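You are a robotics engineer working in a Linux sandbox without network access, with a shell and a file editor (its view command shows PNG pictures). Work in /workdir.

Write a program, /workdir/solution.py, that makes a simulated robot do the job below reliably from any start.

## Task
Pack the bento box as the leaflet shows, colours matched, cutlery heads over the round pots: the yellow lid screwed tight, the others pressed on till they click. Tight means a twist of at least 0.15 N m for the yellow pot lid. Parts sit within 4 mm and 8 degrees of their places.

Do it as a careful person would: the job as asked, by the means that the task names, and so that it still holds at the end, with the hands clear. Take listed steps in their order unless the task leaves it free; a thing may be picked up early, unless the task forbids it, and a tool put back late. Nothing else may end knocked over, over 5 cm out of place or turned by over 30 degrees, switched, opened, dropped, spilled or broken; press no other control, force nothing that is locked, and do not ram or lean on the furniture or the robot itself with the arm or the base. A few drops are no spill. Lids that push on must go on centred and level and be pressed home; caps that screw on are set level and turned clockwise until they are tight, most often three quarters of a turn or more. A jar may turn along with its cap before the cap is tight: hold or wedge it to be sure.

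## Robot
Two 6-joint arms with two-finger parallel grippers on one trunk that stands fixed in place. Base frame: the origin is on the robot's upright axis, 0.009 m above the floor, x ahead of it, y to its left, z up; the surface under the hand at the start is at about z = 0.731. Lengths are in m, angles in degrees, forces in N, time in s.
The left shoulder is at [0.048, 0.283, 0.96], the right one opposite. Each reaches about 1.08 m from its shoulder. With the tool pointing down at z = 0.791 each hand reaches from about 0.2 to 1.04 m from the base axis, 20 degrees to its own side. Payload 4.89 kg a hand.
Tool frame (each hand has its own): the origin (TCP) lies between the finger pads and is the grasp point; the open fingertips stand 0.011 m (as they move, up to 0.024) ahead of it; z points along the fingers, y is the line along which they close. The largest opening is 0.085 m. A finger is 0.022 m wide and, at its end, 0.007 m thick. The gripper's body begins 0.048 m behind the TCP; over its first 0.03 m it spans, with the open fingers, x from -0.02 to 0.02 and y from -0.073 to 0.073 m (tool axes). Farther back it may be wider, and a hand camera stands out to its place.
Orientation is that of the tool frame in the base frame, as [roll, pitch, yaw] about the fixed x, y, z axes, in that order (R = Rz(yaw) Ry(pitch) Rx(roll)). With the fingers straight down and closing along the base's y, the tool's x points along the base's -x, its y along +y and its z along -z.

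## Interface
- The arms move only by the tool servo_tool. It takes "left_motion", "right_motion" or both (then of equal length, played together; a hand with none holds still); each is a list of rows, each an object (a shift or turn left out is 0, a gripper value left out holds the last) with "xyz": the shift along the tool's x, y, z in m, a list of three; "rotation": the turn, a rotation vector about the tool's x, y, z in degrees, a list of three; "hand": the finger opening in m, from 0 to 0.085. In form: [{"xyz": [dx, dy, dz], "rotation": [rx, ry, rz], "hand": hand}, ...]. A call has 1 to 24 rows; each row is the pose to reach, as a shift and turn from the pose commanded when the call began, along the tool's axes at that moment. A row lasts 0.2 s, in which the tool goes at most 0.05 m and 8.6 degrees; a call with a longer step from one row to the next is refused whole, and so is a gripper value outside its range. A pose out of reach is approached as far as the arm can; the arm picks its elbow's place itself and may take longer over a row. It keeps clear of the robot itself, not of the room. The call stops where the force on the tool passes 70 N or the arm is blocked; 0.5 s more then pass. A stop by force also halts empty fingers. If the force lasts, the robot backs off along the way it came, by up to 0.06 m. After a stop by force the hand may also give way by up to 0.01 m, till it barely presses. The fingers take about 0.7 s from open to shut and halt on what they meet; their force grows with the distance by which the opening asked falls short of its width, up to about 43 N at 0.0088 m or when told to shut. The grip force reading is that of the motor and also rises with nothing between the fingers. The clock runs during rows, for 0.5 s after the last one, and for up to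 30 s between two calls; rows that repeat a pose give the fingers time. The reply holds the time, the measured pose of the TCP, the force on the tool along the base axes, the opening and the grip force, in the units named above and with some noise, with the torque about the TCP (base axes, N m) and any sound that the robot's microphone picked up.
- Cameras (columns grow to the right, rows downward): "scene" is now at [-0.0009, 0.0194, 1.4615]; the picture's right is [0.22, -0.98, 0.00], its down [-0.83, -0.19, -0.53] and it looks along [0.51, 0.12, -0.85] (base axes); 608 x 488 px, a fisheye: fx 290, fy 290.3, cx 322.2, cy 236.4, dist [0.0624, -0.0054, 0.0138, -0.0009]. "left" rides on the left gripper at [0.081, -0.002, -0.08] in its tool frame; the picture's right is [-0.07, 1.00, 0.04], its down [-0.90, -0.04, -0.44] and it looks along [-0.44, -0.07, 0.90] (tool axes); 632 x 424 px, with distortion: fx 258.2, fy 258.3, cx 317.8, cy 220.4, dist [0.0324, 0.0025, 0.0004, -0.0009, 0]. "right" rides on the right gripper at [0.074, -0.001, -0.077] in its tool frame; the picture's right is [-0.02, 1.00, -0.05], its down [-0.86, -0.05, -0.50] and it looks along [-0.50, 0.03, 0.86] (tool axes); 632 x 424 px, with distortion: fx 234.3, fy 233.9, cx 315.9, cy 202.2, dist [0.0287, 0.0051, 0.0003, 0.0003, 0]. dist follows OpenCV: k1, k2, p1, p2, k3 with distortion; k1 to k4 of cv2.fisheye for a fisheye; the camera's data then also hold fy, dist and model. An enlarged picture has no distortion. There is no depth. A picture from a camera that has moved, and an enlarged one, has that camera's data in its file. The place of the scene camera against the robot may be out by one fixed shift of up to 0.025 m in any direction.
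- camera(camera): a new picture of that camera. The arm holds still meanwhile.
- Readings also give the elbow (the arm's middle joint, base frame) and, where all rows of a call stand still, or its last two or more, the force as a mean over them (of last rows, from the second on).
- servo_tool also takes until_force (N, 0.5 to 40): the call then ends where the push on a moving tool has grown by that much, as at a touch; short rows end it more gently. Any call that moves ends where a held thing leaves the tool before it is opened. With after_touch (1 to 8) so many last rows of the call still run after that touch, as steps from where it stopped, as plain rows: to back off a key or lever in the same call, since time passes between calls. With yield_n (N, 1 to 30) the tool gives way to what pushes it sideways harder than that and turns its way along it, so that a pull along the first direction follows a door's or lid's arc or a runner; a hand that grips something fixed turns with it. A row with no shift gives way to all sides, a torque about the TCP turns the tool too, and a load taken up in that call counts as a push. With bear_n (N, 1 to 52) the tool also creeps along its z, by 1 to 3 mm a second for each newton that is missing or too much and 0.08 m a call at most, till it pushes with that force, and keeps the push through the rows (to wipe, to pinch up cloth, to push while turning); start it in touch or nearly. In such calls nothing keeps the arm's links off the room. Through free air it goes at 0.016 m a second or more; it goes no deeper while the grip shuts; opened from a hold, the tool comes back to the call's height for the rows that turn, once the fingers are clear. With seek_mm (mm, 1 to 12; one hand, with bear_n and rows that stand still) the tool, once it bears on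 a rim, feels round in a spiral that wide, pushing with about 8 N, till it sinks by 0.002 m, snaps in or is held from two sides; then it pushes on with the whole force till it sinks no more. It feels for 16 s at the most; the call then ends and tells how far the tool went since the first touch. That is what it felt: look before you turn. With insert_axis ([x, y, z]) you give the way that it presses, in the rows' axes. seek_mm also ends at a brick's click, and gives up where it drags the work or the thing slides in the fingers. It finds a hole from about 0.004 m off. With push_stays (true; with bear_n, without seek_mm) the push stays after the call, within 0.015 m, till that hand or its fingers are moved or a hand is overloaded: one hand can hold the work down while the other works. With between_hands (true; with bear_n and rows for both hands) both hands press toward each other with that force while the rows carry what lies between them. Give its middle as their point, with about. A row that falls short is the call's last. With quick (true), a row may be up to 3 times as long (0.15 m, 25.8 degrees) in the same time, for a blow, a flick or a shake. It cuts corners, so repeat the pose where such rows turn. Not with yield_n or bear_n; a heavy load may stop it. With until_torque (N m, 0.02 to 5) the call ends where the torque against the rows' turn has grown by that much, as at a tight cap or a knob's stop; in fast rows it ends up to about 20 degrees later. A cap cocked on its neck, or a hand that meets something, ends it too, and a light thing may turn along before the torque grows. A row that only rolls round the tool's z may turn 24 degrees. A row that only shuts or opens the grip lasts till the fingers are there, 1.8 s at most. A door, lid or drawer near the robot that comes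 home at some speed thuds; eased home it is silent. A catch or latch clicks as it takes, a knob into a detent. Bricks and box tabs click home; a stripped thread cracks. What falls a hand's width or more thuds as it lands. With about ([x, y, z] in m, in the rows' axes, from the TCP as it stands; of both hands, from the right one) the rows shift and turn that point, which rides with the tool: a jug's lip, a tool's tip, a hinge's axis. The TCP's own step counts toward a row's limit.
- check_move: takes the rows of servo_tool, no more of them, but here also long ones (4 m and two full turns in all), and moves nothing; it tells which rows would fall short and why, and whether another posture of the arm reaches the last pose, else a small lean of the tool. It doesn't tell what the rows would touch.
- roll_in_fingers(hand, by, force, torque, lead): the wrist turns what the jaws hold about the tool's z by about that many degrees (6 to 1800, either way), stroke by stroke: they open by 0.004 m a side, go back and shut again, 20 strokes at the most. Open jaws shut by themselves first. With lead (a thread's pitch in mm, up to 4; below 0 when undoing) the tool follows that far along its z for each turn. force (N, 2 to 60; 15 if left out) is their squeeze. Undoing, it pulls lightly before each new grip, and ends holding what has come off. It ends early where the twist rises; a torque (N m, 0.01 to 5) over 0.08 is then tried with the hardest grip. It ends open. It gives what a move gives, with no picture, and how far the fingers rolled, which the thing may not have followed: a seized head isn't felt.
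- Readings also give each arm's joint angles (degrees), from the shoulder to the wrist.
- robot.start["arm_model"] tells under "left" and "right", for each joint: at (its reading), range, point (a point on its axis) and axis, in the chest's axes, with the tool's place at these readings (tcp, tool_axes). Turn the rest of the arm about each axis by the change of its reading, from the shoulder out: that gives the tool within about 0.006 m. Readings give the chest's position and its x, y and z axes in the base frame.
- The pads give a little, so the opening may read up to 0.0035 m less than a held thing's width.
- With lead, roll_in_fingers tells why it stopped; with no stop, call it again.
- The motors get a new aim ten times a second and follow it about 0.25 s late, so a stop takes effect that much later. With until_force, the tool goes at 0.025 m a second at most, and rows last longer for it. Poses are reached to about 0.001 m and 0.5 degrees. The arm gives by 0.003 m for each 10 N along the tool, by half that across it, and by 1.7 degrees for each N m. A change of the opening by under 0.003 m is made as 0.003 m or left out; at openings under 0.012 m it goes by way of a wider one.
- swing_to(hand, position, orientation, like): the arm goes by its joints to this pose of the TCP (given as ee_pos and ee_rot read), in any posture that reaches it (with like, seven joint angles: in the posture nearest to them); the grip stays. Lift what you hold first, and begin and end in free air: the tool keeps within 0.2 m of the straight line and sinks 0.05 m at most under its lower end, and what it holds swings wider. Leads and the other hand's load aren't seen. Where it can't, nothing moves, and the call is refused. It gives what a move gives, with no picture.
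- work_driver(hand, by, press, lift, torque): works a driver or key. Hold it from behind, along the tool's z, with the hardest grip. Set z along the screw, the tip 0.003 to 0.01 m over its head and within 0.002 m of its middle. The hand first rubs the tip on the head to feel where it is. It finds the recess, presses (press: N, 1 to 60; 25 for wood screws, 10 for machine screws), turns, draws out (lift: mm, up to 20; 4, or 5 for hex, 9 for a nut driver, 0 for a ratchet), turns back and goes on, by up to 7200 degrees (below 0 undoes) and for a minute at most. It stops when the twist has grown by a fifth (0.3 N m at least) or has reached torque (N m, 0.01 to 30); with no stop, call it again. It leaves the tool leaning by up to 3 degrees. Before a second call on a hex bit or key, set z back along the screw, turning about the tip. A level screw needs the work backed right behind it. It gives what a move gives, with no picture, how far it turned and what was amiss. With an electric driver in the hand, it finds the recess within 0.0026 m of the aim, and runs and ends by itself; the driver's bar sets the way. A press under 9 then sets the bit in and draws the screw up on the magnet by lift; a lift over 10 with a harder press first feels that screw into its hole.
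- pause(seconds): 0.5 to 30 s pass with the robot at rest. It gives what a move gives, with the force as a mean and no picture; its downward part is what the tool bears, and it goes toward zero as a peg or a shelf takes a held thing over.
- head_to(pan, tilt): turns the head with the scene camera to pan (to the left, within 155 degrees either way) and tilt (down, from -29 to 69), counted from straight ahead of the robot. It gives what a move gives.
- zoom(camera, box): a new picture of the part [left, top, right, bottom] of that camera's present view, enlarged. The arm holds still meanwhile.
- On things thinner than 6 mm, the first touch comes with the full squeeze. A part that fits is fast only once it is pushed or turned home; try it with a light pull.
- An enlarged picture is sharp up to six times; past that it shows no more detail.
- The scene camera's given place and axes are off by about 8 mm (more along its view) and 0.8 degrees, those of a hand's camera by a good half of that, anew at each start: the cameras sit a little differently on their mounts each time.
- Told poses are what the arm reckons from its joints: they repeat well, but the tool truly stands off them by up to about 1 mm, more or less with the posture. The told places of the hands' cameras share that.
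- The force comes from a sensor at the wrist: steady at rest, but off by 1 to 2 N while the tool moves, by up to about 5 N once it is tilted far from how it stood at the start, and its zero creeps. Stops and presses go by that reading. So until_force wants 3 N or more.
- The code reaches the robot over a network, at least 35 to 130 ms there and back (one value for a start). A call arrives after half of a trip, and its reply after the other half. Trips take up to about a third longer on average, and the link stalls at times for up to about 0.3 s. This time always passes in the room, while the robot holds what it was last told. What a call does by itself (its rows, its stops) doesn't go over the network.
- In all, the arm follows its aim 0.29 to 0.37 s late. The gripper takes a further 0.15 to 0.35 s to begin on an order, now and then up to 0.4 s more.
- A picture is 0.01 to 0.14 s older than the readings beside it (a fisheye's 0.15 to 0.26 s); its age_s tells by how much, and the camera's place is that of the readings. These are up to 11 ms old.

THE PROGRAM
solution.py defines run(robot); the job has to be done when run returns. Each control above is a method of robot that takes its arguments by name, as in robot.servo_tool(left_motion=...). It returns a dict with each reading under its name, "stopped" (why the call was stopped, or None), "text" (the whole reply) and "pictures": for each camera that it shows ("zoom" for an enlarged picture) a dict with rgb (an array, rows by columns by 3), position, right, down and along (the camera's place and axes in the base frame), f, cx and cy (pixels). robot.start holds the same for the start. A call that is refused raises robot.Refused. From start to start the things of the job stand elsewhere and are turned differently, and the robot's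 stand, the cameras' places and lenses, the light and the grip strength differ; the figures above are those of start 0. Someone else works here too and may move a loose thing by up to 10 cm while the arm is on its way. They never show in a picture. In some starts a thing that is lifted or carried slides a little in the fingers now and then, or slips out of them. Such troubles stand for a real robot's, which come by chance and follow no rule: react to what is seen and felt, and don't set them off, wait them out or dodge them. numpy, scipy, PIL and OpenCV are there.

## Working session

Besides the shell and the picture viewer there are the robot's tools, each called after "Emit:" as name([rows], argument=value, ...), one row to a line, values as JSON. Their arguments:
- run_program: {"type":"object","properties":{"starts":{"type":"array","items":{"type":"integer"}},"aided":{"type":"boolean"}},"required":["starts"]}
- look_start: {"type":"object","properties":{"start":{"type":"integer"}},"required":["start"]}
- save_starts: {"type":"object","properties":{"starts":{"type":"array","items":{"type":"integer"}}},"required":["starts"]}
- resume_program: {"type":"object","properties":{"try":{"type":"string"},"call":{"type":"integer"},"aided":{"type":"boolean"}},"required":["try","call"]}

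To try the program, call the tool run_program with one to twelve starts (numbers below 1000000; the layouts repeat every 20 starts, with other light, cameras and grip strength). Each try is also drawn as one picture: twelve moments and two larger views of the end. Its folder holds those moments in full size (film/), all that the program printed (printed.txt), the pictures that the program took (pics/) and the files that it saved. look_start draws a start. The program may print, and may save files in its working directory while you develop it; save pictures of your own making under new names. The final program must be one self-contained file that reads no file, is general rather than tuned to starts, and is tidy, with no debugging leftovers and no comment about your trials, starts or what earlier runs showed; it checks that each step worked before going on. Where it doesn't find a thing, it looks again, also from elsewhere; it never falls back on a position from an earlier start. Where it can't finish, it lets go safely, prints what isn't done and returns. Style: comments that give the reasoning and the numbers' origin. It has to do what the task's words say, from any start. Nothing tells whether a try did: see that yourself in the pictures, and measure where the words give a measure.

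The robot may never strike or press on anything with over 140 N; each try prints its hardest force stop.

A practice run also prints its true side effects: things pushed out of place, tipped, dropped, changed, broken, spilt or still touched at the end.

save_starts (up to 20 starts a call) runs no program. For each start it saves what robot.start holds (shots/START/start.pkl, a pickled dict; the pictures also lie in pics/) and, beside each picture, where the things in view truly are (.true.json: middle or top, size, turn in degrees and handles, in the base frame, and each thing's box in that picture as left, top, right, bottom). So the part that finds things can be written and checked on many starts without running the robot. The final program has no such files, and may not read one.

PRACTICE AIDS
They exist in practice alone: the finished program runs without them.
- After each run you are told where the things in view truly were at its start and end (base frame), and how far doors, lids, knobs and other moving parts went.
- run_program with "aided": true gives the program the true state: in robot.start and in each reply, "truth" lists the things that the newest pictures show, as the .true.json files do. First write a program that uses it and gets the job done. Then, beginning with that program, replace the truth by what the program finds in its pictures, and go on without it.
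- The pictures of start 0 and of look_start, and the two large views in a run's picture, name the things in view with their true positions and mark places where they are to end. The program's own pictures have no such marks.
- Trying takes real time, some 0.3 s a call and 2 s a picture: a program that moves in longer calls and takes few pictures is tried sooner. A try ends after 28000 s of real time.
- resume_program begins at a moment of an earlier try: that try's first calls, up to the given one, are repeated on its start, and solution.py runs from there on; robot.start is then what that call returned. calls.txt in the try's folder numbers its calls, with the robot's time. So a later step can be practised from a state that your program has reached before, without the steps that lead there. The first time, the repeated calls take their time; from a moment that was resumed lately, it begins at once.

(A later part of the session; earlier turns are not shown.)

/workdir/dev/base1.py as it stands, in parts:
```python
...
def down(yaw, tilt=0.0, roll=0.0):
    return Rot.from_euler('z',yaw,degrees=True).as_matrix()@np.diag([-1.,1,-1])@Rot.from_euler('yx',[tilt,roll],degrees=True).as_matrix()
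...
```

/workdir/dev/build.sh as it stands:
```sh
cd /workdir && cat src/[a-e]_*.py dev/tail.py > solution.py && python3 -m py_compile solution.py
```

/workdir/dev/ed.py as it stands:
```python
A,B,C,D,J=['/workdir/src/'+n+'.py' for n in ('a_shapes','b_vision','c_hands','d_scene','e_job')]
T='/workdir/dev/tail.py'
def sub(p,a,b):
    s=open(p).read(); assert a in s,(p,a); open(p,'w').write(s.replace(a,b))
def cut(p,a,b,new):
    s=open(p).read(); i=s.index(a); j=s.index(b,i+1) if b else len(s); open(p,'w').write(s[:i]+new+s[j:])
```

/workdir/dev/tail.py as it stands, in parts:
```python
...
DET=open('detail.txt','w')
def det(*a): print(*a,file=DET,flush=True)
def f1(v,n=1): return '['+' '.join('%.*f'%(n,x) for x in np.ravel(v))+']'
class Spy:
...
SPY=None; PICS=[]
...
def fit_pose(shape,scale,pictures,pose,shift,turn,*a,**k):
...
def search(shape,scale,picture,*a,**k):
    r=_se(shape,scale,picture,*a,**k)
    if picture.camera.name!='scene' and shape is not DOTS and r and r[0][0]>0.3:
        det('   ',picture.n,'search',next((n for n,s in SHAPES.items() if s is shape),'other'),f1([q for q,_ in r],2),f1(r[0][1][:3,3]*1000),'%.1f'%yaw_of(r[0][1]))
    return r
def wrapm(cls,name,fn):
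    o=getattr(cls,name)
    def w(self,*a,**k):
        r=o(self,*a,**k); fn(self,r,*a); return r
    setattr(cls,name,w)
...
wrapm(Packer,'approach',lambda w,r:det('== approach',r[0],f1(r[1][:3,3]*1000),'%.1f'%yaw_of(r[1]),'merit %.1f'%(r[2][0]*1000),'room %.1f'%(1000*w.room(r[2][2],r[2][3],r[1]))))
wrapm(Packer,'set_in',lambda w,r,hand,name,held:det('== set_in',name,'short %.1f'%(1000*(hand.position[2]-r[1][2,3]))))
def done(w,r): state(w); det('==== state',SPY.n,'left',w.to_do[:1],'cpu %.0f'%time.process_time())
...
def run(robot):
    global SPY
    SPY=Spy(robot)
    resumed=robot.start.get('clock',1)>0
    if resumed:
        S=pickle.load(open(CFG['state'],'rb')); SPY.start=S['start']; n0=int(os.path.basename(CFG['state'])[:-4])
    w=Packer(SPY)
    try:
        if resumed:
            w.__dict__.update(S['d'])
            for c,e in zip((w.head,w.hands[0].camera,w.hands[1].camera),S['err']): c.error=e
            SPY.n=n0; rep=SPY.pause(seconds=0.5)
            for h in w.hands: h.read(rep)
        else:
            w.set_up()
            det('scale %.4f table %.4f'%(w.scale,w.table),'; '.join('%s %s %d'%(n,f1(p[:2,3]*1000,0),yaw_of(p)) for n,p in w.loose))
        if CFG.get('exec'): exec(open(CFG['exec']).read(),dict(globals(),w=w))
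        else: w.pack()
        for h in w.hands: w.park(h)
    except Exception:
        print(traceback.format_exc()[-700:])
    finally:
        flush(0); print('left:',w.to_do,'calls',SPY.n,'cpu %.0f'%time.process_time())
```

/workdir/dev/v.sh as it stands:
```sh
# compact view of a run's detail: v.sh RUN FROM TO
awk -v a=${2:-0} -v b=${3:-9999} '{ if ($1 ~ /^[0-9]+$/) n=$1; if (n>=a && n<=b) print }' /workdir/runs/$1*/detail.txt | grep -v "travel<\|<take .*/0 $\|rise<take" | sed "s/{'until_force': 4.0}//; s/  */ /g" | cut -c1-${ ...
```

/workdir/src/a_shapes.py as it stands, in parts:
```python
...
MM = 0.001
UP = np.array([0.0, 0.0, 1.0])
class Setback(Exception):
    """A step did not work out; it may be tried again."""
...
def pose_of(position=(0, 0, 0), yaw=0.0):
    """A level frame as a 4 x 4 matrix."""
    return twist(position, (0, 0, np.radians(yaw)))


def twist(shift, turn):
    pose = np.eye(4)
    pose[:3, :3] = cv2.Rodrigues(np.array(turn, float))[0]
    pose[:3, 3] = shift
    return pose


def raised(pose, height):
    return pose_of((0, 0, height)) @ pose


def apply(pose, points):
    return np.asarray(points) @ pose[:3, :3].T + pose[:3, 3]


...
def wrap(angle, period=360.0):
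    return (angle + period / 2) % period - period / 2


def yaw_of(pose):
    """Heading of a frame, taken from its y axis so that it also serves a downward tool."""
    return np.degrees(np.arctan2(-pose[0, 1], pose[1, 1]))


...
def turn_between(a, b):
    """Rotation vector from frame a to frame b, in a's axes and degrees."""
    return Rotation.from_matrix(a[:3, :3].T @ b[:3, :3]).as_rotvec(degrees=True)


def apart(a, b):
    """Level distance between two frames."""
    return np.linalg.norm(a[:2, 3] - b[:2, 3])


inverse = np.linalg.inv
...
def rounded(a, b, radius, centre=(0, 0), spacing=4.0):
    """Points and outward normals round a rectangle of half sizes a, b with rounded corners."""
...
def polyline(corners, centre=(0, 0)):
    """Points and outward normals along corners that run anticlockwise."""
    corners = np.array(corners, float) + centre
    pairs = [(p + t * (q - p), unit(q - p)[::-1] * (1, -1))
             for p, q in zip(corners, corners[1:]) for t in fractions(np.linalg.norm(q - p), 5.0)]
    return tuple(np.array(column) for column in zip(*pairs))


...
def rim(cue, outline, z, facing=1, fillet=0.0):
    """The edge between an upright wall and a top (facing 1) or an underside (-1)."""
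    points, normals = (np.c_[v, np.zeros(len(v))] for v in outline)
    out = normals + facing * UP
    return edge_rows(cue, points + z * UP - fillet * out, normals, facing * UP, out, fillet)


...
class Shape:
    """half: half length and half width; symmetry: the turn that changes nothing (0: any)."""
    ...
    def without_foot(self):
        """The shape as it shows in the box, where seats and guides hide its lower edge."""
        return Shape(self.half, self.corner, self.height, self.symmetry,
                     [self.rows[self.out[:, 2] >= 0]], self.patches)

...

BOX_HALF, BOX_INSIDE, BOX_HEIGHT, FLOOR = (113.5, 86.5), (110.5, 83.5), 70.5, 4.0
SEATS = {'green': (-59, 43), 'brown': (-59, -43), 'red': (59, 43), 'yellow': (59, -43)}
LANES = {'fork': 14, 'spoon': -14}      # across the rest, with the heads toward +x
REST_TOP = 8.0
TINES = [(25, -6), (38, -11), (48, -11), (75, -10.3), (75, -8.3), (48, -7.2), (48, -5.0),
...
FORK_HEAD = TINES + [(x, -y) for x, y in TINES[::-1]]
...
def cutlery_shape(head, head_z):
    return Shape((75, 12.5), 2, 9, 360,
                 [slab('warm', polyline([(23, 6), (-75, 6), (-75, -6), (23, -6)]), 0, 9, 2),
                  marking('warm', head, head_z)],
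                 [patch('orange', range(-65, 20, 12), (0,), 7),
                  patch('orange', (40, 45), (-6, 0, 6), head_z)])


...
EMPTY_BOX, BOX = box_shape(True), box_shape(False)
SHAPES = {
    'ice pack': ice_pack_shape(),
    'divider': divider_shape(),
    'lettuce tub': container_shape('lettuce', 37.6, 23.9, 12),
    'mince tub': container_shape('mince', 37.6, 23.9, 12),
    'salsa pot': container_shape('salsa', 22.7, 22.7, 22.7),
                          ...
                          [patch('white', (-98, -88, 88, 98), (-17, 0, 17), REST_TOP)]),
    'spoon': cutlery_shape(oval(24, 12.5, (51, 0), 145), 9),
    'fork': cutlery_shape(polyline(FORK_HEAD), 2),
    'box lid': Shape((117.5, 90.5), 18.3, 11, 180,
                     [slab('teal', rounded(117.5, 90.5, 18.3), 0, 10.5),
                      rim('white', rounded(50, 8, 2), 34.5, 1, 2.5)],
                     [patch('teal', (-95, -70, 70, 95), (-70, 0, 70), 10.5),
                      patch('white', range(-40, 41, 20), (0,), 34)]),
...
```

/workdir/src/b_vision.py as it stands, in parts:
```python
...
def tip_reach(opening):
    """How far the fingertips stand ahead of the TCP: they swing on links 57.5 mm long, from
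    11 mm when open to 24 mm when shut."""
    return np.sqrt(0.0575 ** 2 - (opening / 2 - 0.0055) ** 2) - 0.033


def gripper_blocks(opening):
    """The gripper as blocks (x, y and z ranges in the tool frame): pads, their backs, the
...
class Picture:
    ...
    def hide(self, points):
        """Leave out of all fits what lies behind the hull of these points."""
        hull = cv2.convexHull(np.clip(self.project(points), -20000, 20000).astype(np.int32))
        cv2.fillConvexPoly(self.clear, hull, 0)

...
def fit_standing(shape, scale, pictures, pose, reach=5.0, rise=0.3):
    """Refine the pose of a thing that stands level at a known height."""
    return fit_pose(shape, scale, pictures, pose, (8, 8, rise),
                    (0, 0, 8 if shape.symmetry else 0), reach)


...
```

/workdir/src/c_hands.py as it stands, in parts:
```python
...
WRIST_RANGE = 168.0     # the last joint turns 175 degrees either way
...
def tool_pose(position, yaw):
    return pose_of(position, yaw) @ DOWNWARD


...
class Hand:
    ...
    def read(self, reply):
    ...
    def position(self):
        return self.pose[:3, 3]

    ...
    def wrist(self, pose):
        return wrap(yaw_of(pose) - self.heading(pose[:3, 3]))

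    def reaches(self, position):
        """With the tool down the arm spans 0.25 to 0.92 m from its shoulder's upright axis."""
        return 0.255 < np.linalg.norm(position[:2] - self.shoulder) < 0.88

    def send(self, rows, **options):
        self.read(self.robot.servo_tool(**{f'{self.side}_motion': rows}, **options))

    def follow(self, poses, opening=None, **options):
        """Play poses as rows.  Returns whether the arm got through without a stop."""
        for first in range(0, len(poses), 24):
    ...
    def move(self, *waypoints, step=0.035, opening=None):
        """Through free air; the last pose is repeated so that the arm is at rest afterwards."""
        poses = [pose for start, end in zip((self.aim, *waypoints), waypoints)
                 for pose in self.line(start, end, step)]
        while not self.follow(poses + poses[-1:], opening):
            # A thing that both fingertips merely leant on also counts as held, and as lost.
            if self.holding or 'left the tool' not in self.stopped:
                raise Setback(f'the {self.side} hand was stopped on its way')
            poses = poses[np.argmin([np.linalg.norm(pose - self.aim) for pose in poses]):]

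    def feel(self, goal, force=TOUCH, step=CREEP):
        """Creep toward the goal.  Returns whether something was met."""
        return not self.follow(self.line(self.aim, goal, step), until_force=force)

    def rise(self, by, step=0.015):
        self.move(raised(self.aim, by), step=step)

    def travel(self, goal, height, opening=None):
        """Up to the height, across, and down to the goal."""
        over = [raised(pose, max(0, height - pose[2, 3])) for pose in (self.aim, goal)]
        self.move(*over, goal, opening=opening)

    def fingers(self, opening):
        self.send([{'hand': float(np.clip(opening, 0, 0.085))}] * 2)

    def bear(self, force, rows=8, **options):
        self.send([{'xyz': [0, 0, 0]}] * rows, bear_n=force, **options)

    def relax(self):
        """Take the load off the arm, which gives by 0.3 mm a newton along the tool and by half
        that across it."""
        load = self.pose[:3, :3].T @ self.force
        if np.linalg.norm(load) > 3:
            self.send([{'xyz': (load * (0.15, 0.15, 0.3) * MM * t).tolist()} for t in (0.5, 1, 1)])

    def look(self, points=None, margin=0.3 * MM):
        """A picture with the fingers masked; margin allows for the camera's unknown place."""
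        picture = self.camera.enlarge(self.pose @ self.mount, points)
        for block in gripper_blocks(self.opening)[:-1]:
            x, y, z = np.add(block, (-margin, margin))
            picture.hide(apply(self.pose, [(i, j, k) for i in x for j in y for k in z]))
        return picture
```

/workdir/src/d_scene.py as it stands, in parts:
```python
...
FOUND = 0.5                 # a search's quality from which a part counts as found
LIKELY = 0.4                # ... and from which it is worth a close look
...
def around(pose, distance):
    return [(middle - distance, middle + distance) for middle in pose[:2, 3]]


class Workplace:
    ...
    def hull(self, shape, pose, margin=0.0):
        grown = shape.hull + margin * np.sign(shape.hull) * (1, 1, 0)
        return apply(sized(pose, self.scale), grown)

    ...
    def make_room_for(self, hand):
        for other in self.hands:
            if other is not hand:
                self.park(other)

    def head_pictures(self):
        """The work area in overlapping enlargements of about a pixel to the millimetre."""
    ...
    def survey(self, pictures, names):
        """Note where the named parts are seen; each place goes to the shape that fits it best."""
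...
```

View /tmp/m.png

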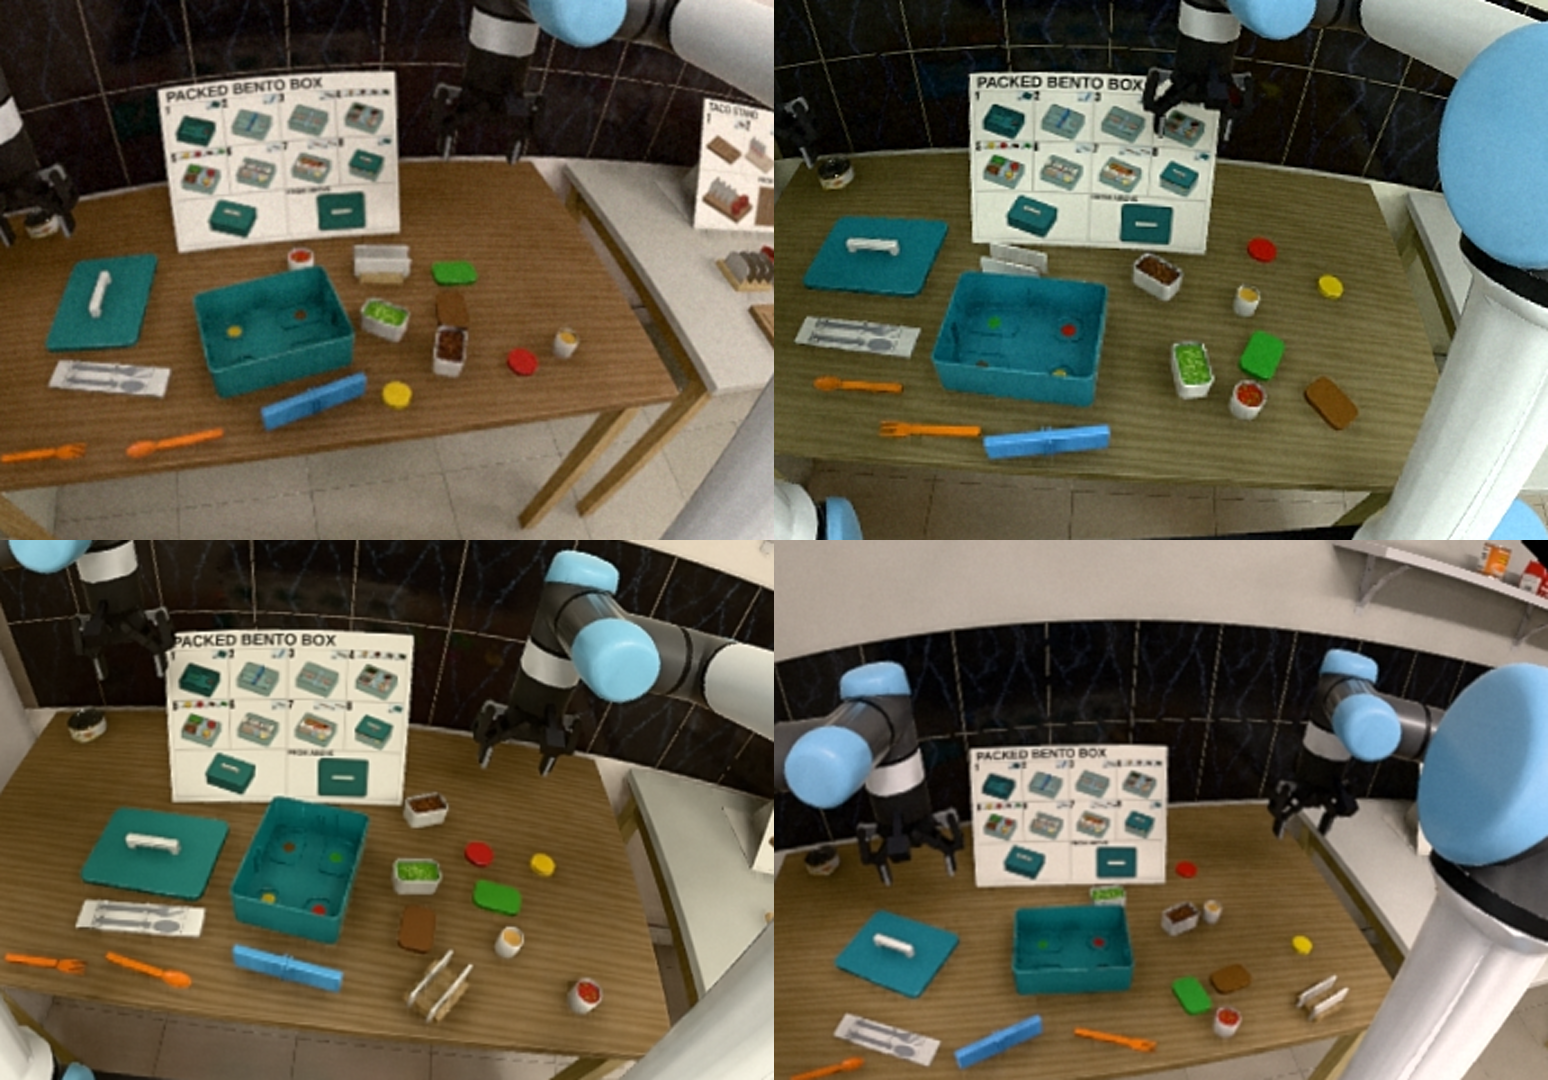

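```bash
cd /workdir; cat > /tmp/e.py <<'E'
exec(open('dev/ed.py').read())
sub(A,"REST_TOP = 8.0","REST_TOP = 7.3")
sub(A,"(23, 6), (-75, 6), (-75, -6), (23, -6)","(23, 6), (-74.7, 6), (-74.7, -6), (23, -6)")
sub(A,"(51, 0), 145), 9)","(51, 0), 145), 6.7)")
sub(A,"polyline(FORK_HEAD), 2)","polyline(FORK_HEAD), 2.5)")
sub(A,"rounded(117.5, 90.5, 18.3), 0, 10.5)","rounded(117.4, 90.4, 18.4), 0, 10)")
sub(A,"rounded(50, 8, 2), 34.5, 1, 2.5)","rounded(50, 8, 2), 34.3, 1, 2.5)")
sub(A,"(-70, 0, 70), 10.5)","(-70, 0, 70), 10)")
sub(A,"BOX_HALF, BOX_INSIDE, BOX_HEIGHT, FLOOR = (113.5, 86.5), (110.5, 83.5), 70.5, 4.0","BOX_HALF, BOX_HEIGHT, FLOOR = (113.5, 86.5), 70.5, 4.0")
sub(C,"""        self.read(self.robot.servo_tool(**{f'{self.side}_motion': rows}, **options))
""","""        self.read(self.robot.servo_tool(**{f'{self.side}_motion': rows}, **options))
        if self.holding and 'left the tool' in (self.stopped or ''):
            raise Setback(f'the {self.holding} slipped in the fingers')
""")
sub(C,"if self.holding or 'left the tool' not in self.stopped:","if 'left the tool' not in self.stopped:")
sub(C,"""    def relax(self):
""","""    def screw(self, angle, force, torque):
        \"\"\"Turn clockwise while bearing down.  Returns whether the twist grew by the torque.\"\"\"
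        self.bear(force, 4)
        self.send([{'rotation': [0, 0, turn]} for turn in range(6, angle + 1, 6)],
                  bear_n=force, until_torque=torque)
        return 'torque' in (self.stopped or '')

    def relax(self):
""")
E
python3 /tmp/e.py; cat > src/e_job.py <<'E'


# ----------------------------------------------------------------------------------- the job

LID_OF = {'lettuce tub': 'green', 'mince tub': 'brown', 'salsa pot': 'red', 'dressing pot': 'yellow'}
STEPS = [['ice pack'], ['divider', 'divider'], list(LID_OF),
         [f'{colour} lid' for colour in LID_OF.values()],
         ['cutlery rest'], ['spoon', 'fork'], ['box lid']]
RACK = Shape((38, 11), 2, 22, 180, [rim('warm', rounded(38, 11, 2), 22)], [])
KNUCKLE = 0.036     # the knuckles, 38 mm above the fingertips, have to stay over the box's rim


class Part:
    """How a part is taken and where it goes, in nominal millimetres.

    width, tip, top: its width between the pads, the fingertips' height and its own there.
    along: the places along it where it may be taken, the best first.
    on, places: what it goes on, and its places (x, y, z, yaw) in that thing's frame.
    entry, proud: the heights over its place at which it meets its guides, and up to which it may
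        stand when it has been set between them.
    aside: how far the tool stands off (m, its x and y) so that the part does not hide its place.
    """

    def __init__(self, width, tip, top, along, on, places, entry, proud=2.0, aside=(0, 0)):
        self.width, self.tip, self.top, self.along = width, tip, top, along
        self.on, self.places, self.entry, self.proud, self.aside = on, places, entry, proud, aside


PARTS = {
    'ice pack': Part(24, 24, 44, (0,), 'box', [(0, 0, FLOOR, 90)], 68),
    'divider': Part(4, 26, 44, (0, -12, 12), 'box', [(x, 0, FLOOR, 0) for x in (-58.7, 58.7)], 68),
    'cutlery rest': Part(54, 2, 14, (0, -15, 15, -30, 30), 'box', [(0, 0, 47.5, 0)], 24),
    'box lid': Part(16, 19, 34.5, (0,), 'box', [(0, 0, 64, 0)], 8, 3.5, (0, 0.045)),
}
for piece, lane in LANES.items():       # taken between the rest's posts
    PARTS[piece] = Part(12, 2.5, 9, (-22, -10, -38), 'cutlery rest', [(0, lane, REST_TOP, 0)], 8,
                        aside=(0.035, 0))
for container, hue in LID_OF.items():
    # Round things go in with the fingers along the box, where there is the most room.
    oblong = SHAPES[container].symmetry > 0
    grips = (0, -8, 8) if oblong else (0,)
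    PARTS[container] = Part(2 * SHAPES[container].half[1], 26, 38, grips, 'box',
                            [(*SEATS[hue], FLOOR, 0 if oblong else 90)], 6)
    PARTS[f'{hue} lid'] = Part(2 * SHAPES[f'{hue} lid'].half[1], 5 if oblong else 3.5, 11, grips,
                               container, [(0, 0, 30, 0)], 9, 6.3 if hue == 'yellow' else 3.5,
                               (-0.045, 0))


class Packer(Workplace):
    def __init__(self, robot):
        super().__init__(robot)
        self.to_do = [list(step) for step in STEPS]
        self.packed = {}        # name: pose in the box's frame
        self.racks = []
        self.failed_grasps = []

    def in_frame(self, x, y, z, yaw=0.0):
        return pose_of(np.multiply((x, y, z), self.mm), yaw)

    def place_of(self, name):
        """Where the next part of this name belongs, in the box's frame."""
        part = PARTS[name]
        place = self.in_frame(*part.places[self.to_do[0].count(name) - 1])
        if name == 'divider':       # its inner slot is in the ice pack, which has 1.5 mm of play
            inner, reach = self.packed['ice pack'][1, 3], 100 * self.mm * np.sign(place[0, 3])
            return place @ pose_of((0, inner / 2, 0), -np.degrees(inner / reach))
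        return place if part.on == 'box' else self.packed[part.on] @ place

    # ------------------------------------------------------------------------------- taking

    def room(self, tool, opening, pose):
        """The gap between the gripper and all that stands round the part at pose."""
        things = [(SHAPES[name], place) for name, place in self.loose if apart(place, pose) > 0.015]
        things += [(BOX, self.box)] + [(RACK, place) for place in self.racks]
        x, y, z = apply(inverse(tool), np.vstack([self.hull(*thing) for thing in things])).T
        # Heights are known better than places, so a gap overhead counts threefold.
        return min(np.max([xs[0] - x, x - xs[1], ys[0] - y, y - ys[1], 3 * (z - zs[1])], 0).min()
                   for xs, ys, zs in gripper_blocks(opening))

    def best_grasp(self, name, pose):
        """(merit, hand, tool pose, opening) of the grasp with the most room."""
        part, shape = PARTS[name], SHAPES[name]
        width = part.width * self.mm
        over_rim = self.table + BOX_HEIGHT * self.mm - KNUCKLE - pose[2, 3]
        tips = [part.tip * self.mm]
        if name in LID_OF:
            tips = [max(tips[0], over_rim - FLOOR * self.mm)]
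        tips.append(np.clip(over_rim, tips[0], (shape.height - 5) * self.mm))
        hand = max(self.hands, key=lambda h: (h.reaches(pose[:3, 3]), h.sign * pose[1, 3]))
        grasps = []
        for along, tip, turn in product(part.along, tips,
                                        range(0, 360, 180 if shape.symmetry else 15)):
            grip = tool_pose((along * self.mm, 0, tip + tip_reach(width)), turn)
            tools = [pose @ grip]
            if shape.symmetry == 360:
                tools.append(self.box @ self.place_of(name) @ grip)
            # A camera on the robot's side stays clear of the leaflet.
            cost = (MM * (part.along.index(along) + tips.index(tip))
                    + 2 * MM * (yaw_of(tools[0]) / 180) ** 2
                    + sum(abs(hand.wrist(tool)) > WRIST_RANGE for tool in tools)
                    + 10 * MM * sum(apart(tool, tools[0]) < 4 * MM
                                    and abs(turn_between(tool, tools[0])[2]) < 20
                                    for tool in self.failed_grasps))
            for play in (0.012, 0.007) if width > 0.01 else (0.012,):
                merit = min(self.room(tools[0], width + play, pose), 0.005) + 0.3 * play - cost
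                grasps.append((merit, hand, tools[0], width + play))
        return max(grasps, key=lambda grasp: grasp[0])

    def recognise(self, picture, names, pose, distance):
        """The best match among the named parts near a pose, as (name, pose), or None."""
        found = [(quality, name, place) for name in sorted(set(names))
                 for quality, place in search(SHAPES[name], self.scale, picture,
                                              around(pose, distance), pose[2, 3])]
        quality, name, place = max(found, key=lambda entry: entry[0], default=(0, None, None))
        return (name, raised(place, pose[2, 3] - place[2, 3])) if quality > FOUND else None

    def forget(self, pose):
        self.loose = [entry for entry in self.loose if apart(entry[1], pose) > 0.015]

    def approach(self):
        """Bring a hand over one of this step's parts, and follow the part until it is seen to lie
        still right under the fingers.  Returns its name, its pose and the grasp."""
        wanted = self.to_do[0]
        if not any(name in wanted for name, _ in self.loose):
            self.survey(self.head_pictures(), [name for step in self.to_do for name in step])
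        options = [entry for entry in self.loose if entry[0] in wanted]
        if not options:
            raise Setback(f'no {wanted[0]} is to be seen')
        name, pose = max(options, key=lambda entry: self.best_grasp(*entry)[0])
        grasp = self.best_grasp(name, pose)
        for near in (False, True, True, True):
            _, hand, tool, opening = grasp
            self.make_room_for(hand)
            height = self.clear_height + (0 if near else 0.04)
            hand.travel(raised(tool, height - tool[2, 3]), height, opening=0.085)
            seen = (self.recognise(hand.look(self.hull(SHAPES[name], pose, 25)), wanted, pose, 0.016)
                    or self.recognise(hand.look(), wanted, pose, 0.13))
            self.forget(pose)
            if seen is None:
                raise Setback(f'the {name} is not where it was seen')
            self.forget(seen[1])
            self.loose.append(seen)
            still = near and apart(seen[1], pose) < 3 * MM
            name, pose = seen
            grasp = self.best_grasp(name, pose)
            if still and grasp[1] is hand:
                return name, pose, grasp
        raise Setback(f'the {name} does not lie still')

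    def grips(self, hand, name):
        """Close the fingers, gently on the thin cups.  Returns whether the part is between them."""
        width = PARTS[name].width * self.mm
        squeeze = 0.004 if name in LID_OF else 0.012
        hand.holding = None
        hand.fingers(width - squeeze)
        if -0.75 * min(squeeze, width, 0.006) < hand.opening - width < 2 * MM:
            hand.holding = name
        return hand.holding == name

    def take(self):
        """Grip one of this step's parts.  Returns the hand, the part's name and its pose."""
        name, pose, (_, hand, tool, opening) = self.approach()
        hand.move(raised(tool, self.clear_height - tool[2, 3]), opening=opening)
        top = pose[2, 3] + PARTS[name].top * self.mm
        met = hand.feel(raised(tool, top + tip_reach(opening) + 4 * MM - tool[2, 3]), step=5 * MM)
        seen, support = fit_standing(SHAPES[name], self.scale,
                                     [hand.look(self.hull(SHAPES[name], pose, 12))], pose)
        if support < LIKELY or apart(seen, pose) > 2.5 * MM:
            raise Setback(f'the {name} is no longer where it was seen')
        if met or hand.feel(tool, step=3 * MM) or not self.grips(hand, name):
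            self.failed_grasps.append(tool)
            hand.fingers(opening)
            raise Setback(f'the fingers did not get round the {name}')
        self.forget(pose)
        if name == 'divider':
            self.racks.append(raised(pose, self.table - pose[2, 3]))
        return hand, name, pose if SHAPES[name].symmetry else pose_of(pose[:3, 3], yaw_of(tool))

    def lift(self, hand, pose):
        """Returns the part's pose in the hand."""
        held = inverse(tool_pose(hand.position, yaw_of(hand.pose))) @ pose
        # The pads centre the part and turn it their way.
        held = twist(held[:3, 3] * (1, 0, 1), (0, 0, 0)) @ pose_of() 
        hand.rise(0.02, step=0.006)
        hand.rise(self.carry_height - (hand.pose @ held)[2, 3])
        return held

    # ------------------------------------------------------------------------------ placing

    @property
    def carry_height(self):
        """Height of a carried part's underside: low, in case it should fall."""
        return self.table + BOX_HEIGHT * self.mm + 0.012

    def over(self, goal, held):
        return raised(goal, self.carry_height - (goal @ held)[2, 3])

    def goal_for(self, hand, name, held, like=None):
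        """The tool pose that puts the held part in its place; of equal ones, the nearest to the
        yaw 'like', else the one with the camera on the robot's side."""
        turns = (0,) if SHAPES[name].symmetry == 360 else (0, 180)
        goals = [self.box @ self.place_of(name) @ pose_of(yaw=turn) @ inverse(held) for turn in turns]
        return min(goals, key=lambda goal: (abs(hand.wrist(goal)) > WRIST_RANGE,
                                            abs(wrap(yaw_of(goal) - (like or 0)))))

    def find_box(self, hand, tool, aside=0.0, cover=None):
        """Measure the box with the tool at this height and turn.  The camera sees little behind
        itself, so it goes over the near wall.  cover: what the hand holds, in the tool's frame."""
        back = abs((inverse(self.box) @ tool)[:2, 0]) @ BOX_HALF * self.mm - hand.mount[0, 3]
        station = pose_of((*(self.box - tool)[:2, 3], 0)) @ tool @ pose_of((back - 0.005, aside, 0))
        hand.travel(station, station[2, 3])
        picture = hand.look(self.hull(BOX, self.box, 15))
        if cover is not None:
            picture.hide(apply(hand.pose, cover))
        pose, support = fit_pose(BOX, self.scale, [picture], self.box, (2, 2, 0.3), (0, 0, 2))
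        if support < 0.6:
            found = search(BOX, self.scale, picture, around(self.box, 0.12), self.table, step=6.0)
            support, pose = found[0] if found else (0, None)
        if support < 0.5:
            raise Setback('the box is not where it was')
        self.box = pose_of((*pose[:2, 3], self.table),
                           yaw_of(self.box) + wrap(yaw_of(pose) - yaw_of(self.box), 180))

    def sight_held(self, hand, name, held):
        """The part's pose in the hand.  It can slide and swivel between the pads, but hardly move
        across them."""
        shape = SHAPES[name]
        picture = hand.look(self.hull(shape, hand.pose @ held, 12))
        unmoved, slid = (fit_pose(shape, self.scale, [picture], hand.pose @ held, (slide, 0.4, slide),
                                  (0.1, slide / 2, 0.2 if shape.symmetry else 0), pivot=hand.pose)
                         for slide in (0.2, 5))
        pose, support = slid if slid[1] > unmoved[1] + 0.04 else unmoved
        if support < FOUND:
            raise Setback(f'the {name} is not seen in the fingers')
        return inverse(hand.pose) @ pose

    def sight(self, hand, name, held):
        """From over the rim, measure the held part, the box and what the part goes on."""
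        part = PARTS[name]
        self.find_box(hand, self.over(self.goal_for(hand, name, held), held), part.aside[1],
                      self.hull(SHAPES[name], held, 4))
        if part.on != 'box':
            hover = self.over(self.goal_for(hand, name, held, yaw_of(hand.pose)), held)
            hand.move(hover @ pose_of((*part.aside, 0)))
            base, pose = SHAPES[part.on].without_foot(), self.box @ self.packed[part.on]
            picture = hand.look(self.hull(base, pose, 12))
            picture.hide(self.hull(SHAPES[name], hand.pose @ held, 4))
            for other in self.packed.keys() & LANES.keys():
                picture.hide(self.hull(SHAPES[other], self.box @ self.packed[other], -1))
            pose, support = fit_pose(base, self.scale, [picture], pose, (1, 1, 0),
                                     (0, 0, 1 if base.symmetry else 0), 3.0)
            if support > LIKELY:
                self.packed[part.on] = inverse(self.box) @ pose
        return self.sight_held(hand, name, held)

    def lower(self, hand, goal, part):
        """Lower the held part until it stands; if it catches on its guides, feel for the way in.
        Returns whether it got down."""
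        if not hand.feel(raised(goal, part.entry * self.mm + 3 * MM), step=4 * MM):
            hand.feel(raised(goal, -3 * MM), step=1.5 * MM)
        if hand.position[2] - goal[2, 3] > part.proud * self.mm:
            hand.bear(8, seek_mm=2)
        return hand.position[2] - goal[2, 3] < part.proud * self.mm

    def set_in(self, hand, name, held):
        for _ in range(4):
            held = self.sight(hand, name, held)
            goal = self.goal_for(hand, name, held, yaw_of(hand.pose))
            hover = self.over(goal, held)
            hand.move(hover, step=0.02)
            if self.lower(hand, goal, PARTS[name]):
                return
            hand.move(hover, step=0.008)
        raise Setback(f'the {name} does not go in')

    def let_go(self, hand):
        hand.holding = None
        hand.relax()
        hand.fingers(max(hand.opening + 0.003, 0.014))
        self.withdraw(hand)

    def withdraw(self, hand):
        if hand.position[2] < self.clear_height + 0.02:
            hand.rise(0.015, step=0.004)
            hand.rise(max(0.01, self.clear_height - hand.position[2]))

    def lean_on(self, hand, name, yaw):
        """Set the shut fingertips on the middle of a lid.  Returns how high the lid stands."""
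        pose = self.box @ self.place_of(name)
        goal = tool_pose(pose[:3, 3] + (PARTS[name].top * self.mm + tip_reach(0)) * UP, yaw)
        hand.move(raised(goal, hand.position[2] - goal[2, 3]))
        if hand.opening > 2 * MM:
            hand.fingers(0)
        if not hand.feel(raised(goal, 0.008), step=5 * MM):
            hand.feel(raised(goal, -0.004), step=1.5 * MM)
        height = hand.position[2] - goal[2, 3]
        if not -2.5 * MM < height < PARTS[name].proud * self.mm:
            raise Setback(f'the {name} does not lie true')
        return height

    def press_home(self, hand, name, clicks):
        """Press until there has been a click; push fits take up to 45 N."""
        self.lean_on(hand, name, yaw_of(hand.pose))
        for force in (15, 30, 52):
            hand.bear(force)
            if hand.clicks > clicks:
                return
        raise Setback(f'the {name} does not click')

    def screw_tight(self, hand):
        """There is no room to hold the pot, so it is wedged by pressing it on the box's floor.
        A grip slides at 25 N, too little for that, so the fingertips turn the lid from on top.
        Each newton holds the pot with about 0.006 N m."""
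        def stroke(force, torque):
            self.lean_on(hand, 'yellow lid', 72)
            stopped = hand.screw(144, force, torque)
            hand.relax()
            hand.rise(0.015)
            return stopped

        if not (any(stroke(30, 0.12) for _ in range(7))
                and any(stroke(52, torque) for torque in (0.24, 0.21, 0.18))):
            raise Setback('the yellow lid does not get tight')

    def inspect(self, hand, name):
        """Check in a picture that the part is in its place, and note its exact pose."""
        shape, place = SHAPES[name].without_foot(), self.place_of(name)
        above = tool_pose((*hand.position[:2], self.clear_height + 0.03),
                          wrap(yaw_of(self.box @ place), 180))
        hand.travel(above, above[2, 3], opening=0.085)
        if name != 'box lid':
            self.find_box(hand, above)
        above[:2, 3] = (self.box @ place)[:2, 3]
        hand.move(above @ pose_of((shape.half[0] * self.mm - hand.mount[0, 3] - 0.005, 0, 0)))
        picture = hand.look(self.hull(shape, self.box @ place, 12))
        pose, support = fit_pose(shape, self.scale, [picture], self.box @ place, (2, 2, 2),
                                 (2, 2, 2 if shape.symmetry else 0), 3.0)
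        pose, support = fit_pose(shape, self.scale, [picture], self.box @ place, (2, 2, 0),
                                 (0, 0, 2 if shape.symmetry else 0), 3.0)
        if support < 0.6 or apart(pose, self.box @ place) > 3.5 * MM:
            raise Setback(f'the {name} is not seen in its place')
        self.packed[name] = inverse(self.box) @ pose

    def pack_one(self):
        hand, name, pose = self.take()
        clicks = hand.clicks
        self.set_in(hand, name, self.lift(hand, pose))
        if name == 'yellow lid':        # the fingers keep it level until its thread has caught
            hand.screw(48, 10, 0.15)
        self.let_go(hand)
        if name == 'yellow lid':
            self.screw_tight(hand)
        elif name.endswith('lid'):
            self.press_home(hand, name, clicks)
            hand.relax()
            hand.rise(0.015)
        self.inspect(hand, name)
        self.to_do[0].remove(name)
        self.to_do = [step for step in self.to_do if step]

    def pack(self):
        setbacks = 0
        while self.to_do:
            try:
                self.pack_one()
            except Setback as setback:
                print(setback)
                setbacks += 1
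                if not re.search('was seen|get round', str(setback)) or setbacks > 5:
                    raise
                for hand in self.hands:
                    self.withdraw(hand)
E
python3 - <<'E'
exec(open('dev/ed.py').read())
sub(J,"""        # The pads centre the part and turn it their way.
        held = twist(held[:3, 3] * (1, 0, 1), (0, 0, 0)) @ pose_of() 
""","""        held[1, 3], held[:3, :3] = 0, held[:3, :3].round()    # the pads centre it and square it
""")
sub(T,"""wrapm(Packer,'set_in',lambda w,r,hand,name,held:det('== set_in',name,'short %.1f'%(1000*(hand.position[2]-r[1][2,3]))))""",
"""wrapm(Packer,'lower',lambda w,r,hand,goal,part:det('== lower',hand.holding,r,'off',f1(1000*apply(inverse(goal),hand.position)),f1(turn_between(goal,hand.pose))))
wrapm(Packer,'lean_on',lambda w,r,hand,name,yaw:det('== lean',name,'%.1f'%(1000*r)))
_print=print
def print(*a,**k):
    _print(*a,**k)
    if 'file' not in k: _print('!!!!',SPY.n,*a,file=DET,flush=True)""")
sub(T,"""    except Exception:
        print(traceback.format_exc()[-700:])""","""    except Setback:
        for h in w.hands: h.look()
    except Exception:
        print(traceback.format_exc()[-700:])""")
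E
echo '{"state":"/workdir/runs/013_start0/state/258.pkl"}' > dev/cfg.json; sh dev/build.sh
```

```text
(no output)
```

Emit:
resume_program(try="013_start0", call=258)

```text
start 0: the program ran to its end; ended at 953 s after 251 calls; force stops 0; side effects: none; picture: runs/019_start0/film.png
truly, at the start (base frame, m): bento box middle [0.504, 0.025, 0.769], turned -91.0 degrees; ice pack middle [0.371, -0.044, 0.754], turned 178.0 degrees; divider middle [0.541, -0.193, 0.76], turned 81.0 degrees; divider middle [0.578, -0.199, 0.76], turned 81.0 degrees; lettuce tub middle [0.671, -0.272, 0.751], turned 143.0 degrees; mince tub middle [0.34, -0.192, 0.751], turned -157.0 degrees; salsa pot middle [0.396, -0.312, 0.751], turned -88.0 degrees; dressing pot middle [0.668, -0.004, 0.751], turned 33.0 degrees; travel fork middle [0.345, 0.497, 0.736], turned -89.0 degrees; travel spoon middle [0.428, 0.261, 0.736], turned -77.0 degrees; cutlery rest middle [0.558, 0.434, 0.739], turned -11.0 degrees; green tub lid middle [0.474, -0.16, 0.737], turned -109.0 degrees; brown tub lid middle [0.717, -0.443, 0.737], turned 179.0 degrees; red pot lid middle [0.502, -0.358, 0.737], turned -173.0 degrees; yellow pot lid middle [0.54, -0.463, 0.737], turned -97.0 degrees; bento lid middle [0.598, 0.269, 0.75], turned 3.0 degrees
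truly, at the end (base frame, m): bento box middle [0.506, 0.021, 0.769], turned -91.0 degrees; ice pack middle [0.505, 0.021, 0.758], turned 89.0 degrees; divider middle [0.507, 0.081, 0.758], turned 88.0 degrees; divider middle [0.505, -0.039, 0.758], turned -90.0 degrees; lettuce tub middle [0.552, 0.082, 0.755], turned -91.0 degrees; mince tub middle [0.462, 0.084, 0.755], turned -91.0 degrees; salsa pot middle [0.551, -0.041, 0.755], turned -89.0 degrees; dressing pot middle [0.461, -0.039, 0.755], turned 23.0 degrees; travel fork middle [0.521, 0.023, 0.795], turned -91.0 degrees; travel spoon middle [0.492, 0.023, 0.795], turned -91.0 degrees; cutlery rest middle [0.506, 0.023, 0.789], turned -91.0 degrees; bento lid middle [0.506, 0.021, 0.817], turned 89.0 degrees; divider rack middle [0.56, -0.196, 0.741], turned -99.0 degrees
left: [] calls 509 cpu 4
```

```bash
cd /workdir; cat > dev/k.sh <<'E'
# key lines only
sh /workdir/dev/v.sh "$@" | grep "^!!\|== lower\|== lean\|screw\|fit held\|fit inspect\|seek\|heard" | sed 's/ at \[.*//; s/stopped in row/stop/; s/(.* hand)//' | cut -c1-${W:-170}
E
sh dev/k.sh 019
```

```text
 275 fit held yellow lid 1.00 d [-0.3 0.5 -0.3] [0.0 0.1 0.0]
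 275 fit held yellow lid 1.00 d [-0.1 0.5 -0.7] [0.0 1.9 0.0]
== lower yellow lid True off [-0.2 0.0 -4.6] [-0.1 0.1 -0.0]
279 r bear<screw 4 {'bear_n': 10} p [460.8 -40.9 796.5] [179.9 0.0 179.3] F [-2.7 1.2 10.5] T [-0.07 0.00 0.01] w 46.8/43 
280 r screw 8 {'bear_n': 10, 'until_torque': 0.15} p [460.7 -40.7 796.1] [-179.8 0.2 131.5] F [-1.9 -0.6 8.0] T [-0.02 0.08 0.04] w 46.8/43 
== lean yellow lid 4.1
289 r bear<screw<stroke<<genexpr><screw_tight 4 {'bear_n': 30} p [459.9 -40.8 805.7] [-179.7 -0.1 -108.0] F [-6.2 -4.1 28.4] T [-0.11 0.11 0.01] w 0.0/33 
290 r screw<stroke<<genexpr><screw_tight 24 {'bear_n': 30, 'until_torque': 0.12} p [460.7 -39.8 804.7] [179.4 0.0 108.2] F [-1.0 -0.7 29.7] T [0.03 0.03 0.06] w 0.0/32 
291 r relax<stroke<<genexpr><screw_tight 3 p [460.3 -40.1 805.1] [179.6 -0.1 108.1] F [2.2 1.7 10.4] T [0.07 -0.02 0.02] w 0.0/33 
== lean yellow lid 2.9
296 r bear<screw<stroke<<genexpr><screw_tight 4 {'bear_n': 30} p [460.0 -40.4 804.7] [179.9 -0.2 -108.3] F [-7.1 -4.8 29.9] T [-0.06 0.04 0.04] w 0.0/33 
297 r screw<stroke<<genexpr><screw_tight 24 {'bear_n': 30, 'until_torque': 0.12} p [461.0 -39.7 803.2] [179.9 -0.2 108.0] F [-1.9 -3.9 30.5] T [-0.12 0.02 0.05] w 0.0/33 
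298 r relax<stroke<<genexpr><screw_tight 3 p [460.6 -40.1 803.7] [-180.0 -0.4 108.0] F [1.9 1.7 9.1] T [0.05 -0.08 0.03] w 0.0/33 
== lean yellow lid 1.6
303 r bear<screw<stroke<<genexpr><screw_tight 4 {'bear_n': 30} p [460.3 -40.6 803.3] [-179.7 -0.1 -108.3] F [-4.0 -3.3 29.6] T [-0.04 -0.07 0.01] w 0.0/33 
304 r screw<stroke<<genexpr><screw_tight 24 {'bear_n': 30, 'until_torque': 0.12} p [460.2 -39.4 802.2] [-179.9 0.0 108.2] F [-5.7 -0.8 30.5] T [-0.04 -0.03 0.06] w 0.0/33
305 r relax<stroke<<genexpr><screw_tight 3 p [459.3 -40.1 802.4] [179.8 -0.1 108.1] F [0.1 2.2 9.9] T [-0.01 -0.19 0.01] w 0.0/33 
== lean yellow lid 0.4
310 r bear<screw<stroke<<genexpr><screw_tight 4 {'bear_n': 30} p [460.5 -40.1 802.2] [-179.8 0.1 -108.2] F [-3.2 -3.5 28.3] T [-0.06 0.06 0.03] w 0.0/33 
311 r screw<stroke<<genexpr><screw_tight 24 {'bear_n': 30, 'until_torque': 0.12} p [461.2 -39.4 802.6] [-180.0 0.2 -129.8] F [-1.0 -0.9 2.5] T [0.04 -0.12 0.00] w 0.0/33 
== lean yellow lid 0.2
316 r bear<screw<stroke<<genexpr><screw_tight 4 {'bear_n': 52} p [460.3 -40.6 801.8] [-179.8 0.2 -108.0] F [-10.5 -7.8 49.7] T [-0.12 0.19 0.04] w 0.0/33 
317 r screw<stroke<<genexpr><screw_tight 24 {'bear_n': 52, 'until_torque': 0.24} p [461.2 -40.6 802.4] [-179.7 0.0 -116.1] F [-1.4 -1.1 3.4] T [-0.08 0.06 -0.01] w 0.0/33
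318 r relax<stroke<<genexpr><screw_tight 3 p [461.2 -40.6 802.5] [-179.7 0.1 -115.7] F [-0.3 0.0 -0.2] T [0.00 -0.03 0.01] w 0.0/33 
 324 fit inspect yellow lid 1.00 d [0.2 0.6 0.7] [-0.0 0.3 0.0]
 324 fit inspect yellow lid 1.00 d [0.3 0.6 0.0] [0.0 0.0 0.0]
 340 fit held brown lid 0.86 d [-0.2 -0.0 -0.2] [-0.0 0.1 0.0]
 340 fit held brown lid 0.84 d [0.1 -0.0 -0.6] [-0.0 0.0 0.0]
== lower brown lid True off [-0.3 -0.2 -1.1] [-0.2 0.2 -0.1]
== lean brown lid 1.2
351 r bear<press_home 8 {'bear_n': 15} p [463.0 83.5 802.1] [-179.9 0.1 -90.6] F [-3.3 -2.9 13.8] T [-0.03 -0.02 0.02] w 0.0/33 heard: snap
 358 fit inspect brown lid 0.99 d [-0.7 -0.2 -0.9] [-1.2 0.5 -0.1]
 358 fit inspect brown lid 1.00 d [-0.5 -0.1 0.0] [0.0 0.0 -0.2]
 374 fit held green lid 0.88 d [-0.3 0.0 -0.3] [-0.0 0.1 0.0]
 374 fit held green lid 0.86 d [-0.3 0.0 -0.3] [-0.0 0.4 0.0]
== lower green lid True off [-0.5 0.1 -1.5] [0.0 0.1 -0.1]
== lean green lid 1.5
385 r bear<press_home 8 {'bear_n': 15} p [550.1 82.3 802.0] [-179.9 0.0 -90.6] F [-3.4 -2.2 14.6] T [-0.03 0.04 0.03] w 0.0/33 heard: snap
 392 fit inspect green lid 1.00 d [-0.7 0.0 -0.5] [-0.3 -1.3 0.9]
 392 fit inspect green lid 1.00 d [-0.6 0.0 0.0] [0.0 0.0 1.0]
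 407 fit held cutlery rest 0.97 d [-0.2 0.4 -0.2] [-0.0 0.0 0.1]
 407 fit held cutlery rest 0.97 d [-0.4 0.4 -0.3] [-0.0 0.1 0.1]
== lower cutlery rest True off [0.4 0.6 -0.3] [0.1 -0.1 -0.1]
 419 fit inspect cutlery rest 0.99 d [-1.1 -0.0 0.1] [-0.2 0.2 0.1]
 419 fit inspect cutlery rest 0.98 d [-1.5 -0.0 0.0] [0.0 0.0 0.1]
 436 fit held spoon 0.91 d [-0.3 0.7 -0.5] [0.0 0.2 0.2]
 436 fit held spoon 0.96 d [-1.0 0.6 -0.2] [0.0 0.3 0.2]
== lower spoon True off [0.2 0.4 -1.2] [-0.0 0.2 -0.1]
 448 fit inspect spoon 0.93 d [0.3 -0.1 0.1] [0.3 0.5 -0.2]
 448 fit inspect spoon 0.88 d [0.3 -0.1 0.0] [0.0 0.0 -0.2]
 465 fit held fork 0.90 d [-0.2 0.4 -0.2] [0.0 0.0 0.1]
 465 fit held fork 0.90 d [-0.3 0.5 -1.9] [0.0 -0.6 0.1]
== lower fork True off [-0.1 0.3 -1.0] [0.1 0.1 0.3]
 477 fit inspect fork 0.94 d [-1.3 -0.5 -1.3] [0.3 1.3 -0.1]
 477 fit inspect fork 0.93 d [-0.5 -0.4 0.0] [0.0 0.0 -0.1]
 491 fit held box lid 0.68 d [0.4 -0.0 -0.2] [-0.0 -0.1 -0.1]
 491 fit held box lid 0.69 d [1.1 0.1 -0.4] [0.0 -0.0 0.0]
== lower box lid True off [-0.0 -0.4 -1.1] [0.1 -0.2 -0.0]
== lean box lid 2.5
503 l bear<press_home 8 {'bear_n': 30} p [505.7 22.0 859.7] [-179.9 0.0 -91.1] F [-3.9 5.7 28.0] T [0.16 0.11 -0.03] w 0.0/34 heard: snap
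 508 fit inspect box lid 0.99 d [0.5 0.3 -0.0] [0.1 0.3 0.1]
 508 fit inspect box lid 0.96 d [0.4 0.3 0.0] [0.0 0.0 0.1]
!!!! 509 left: [] calls 509 cpu 4
```

```bash
cd /workdir; python3 - <<'E'
exec(open('dev/ed.py').read())
sub(J,"< height < PARTS[name].proud * self.mm:","< height < (PARTS[name].proud + 1.5) * self.mm:")
E
sh dev/build.sh
```

```text
(no output)
```

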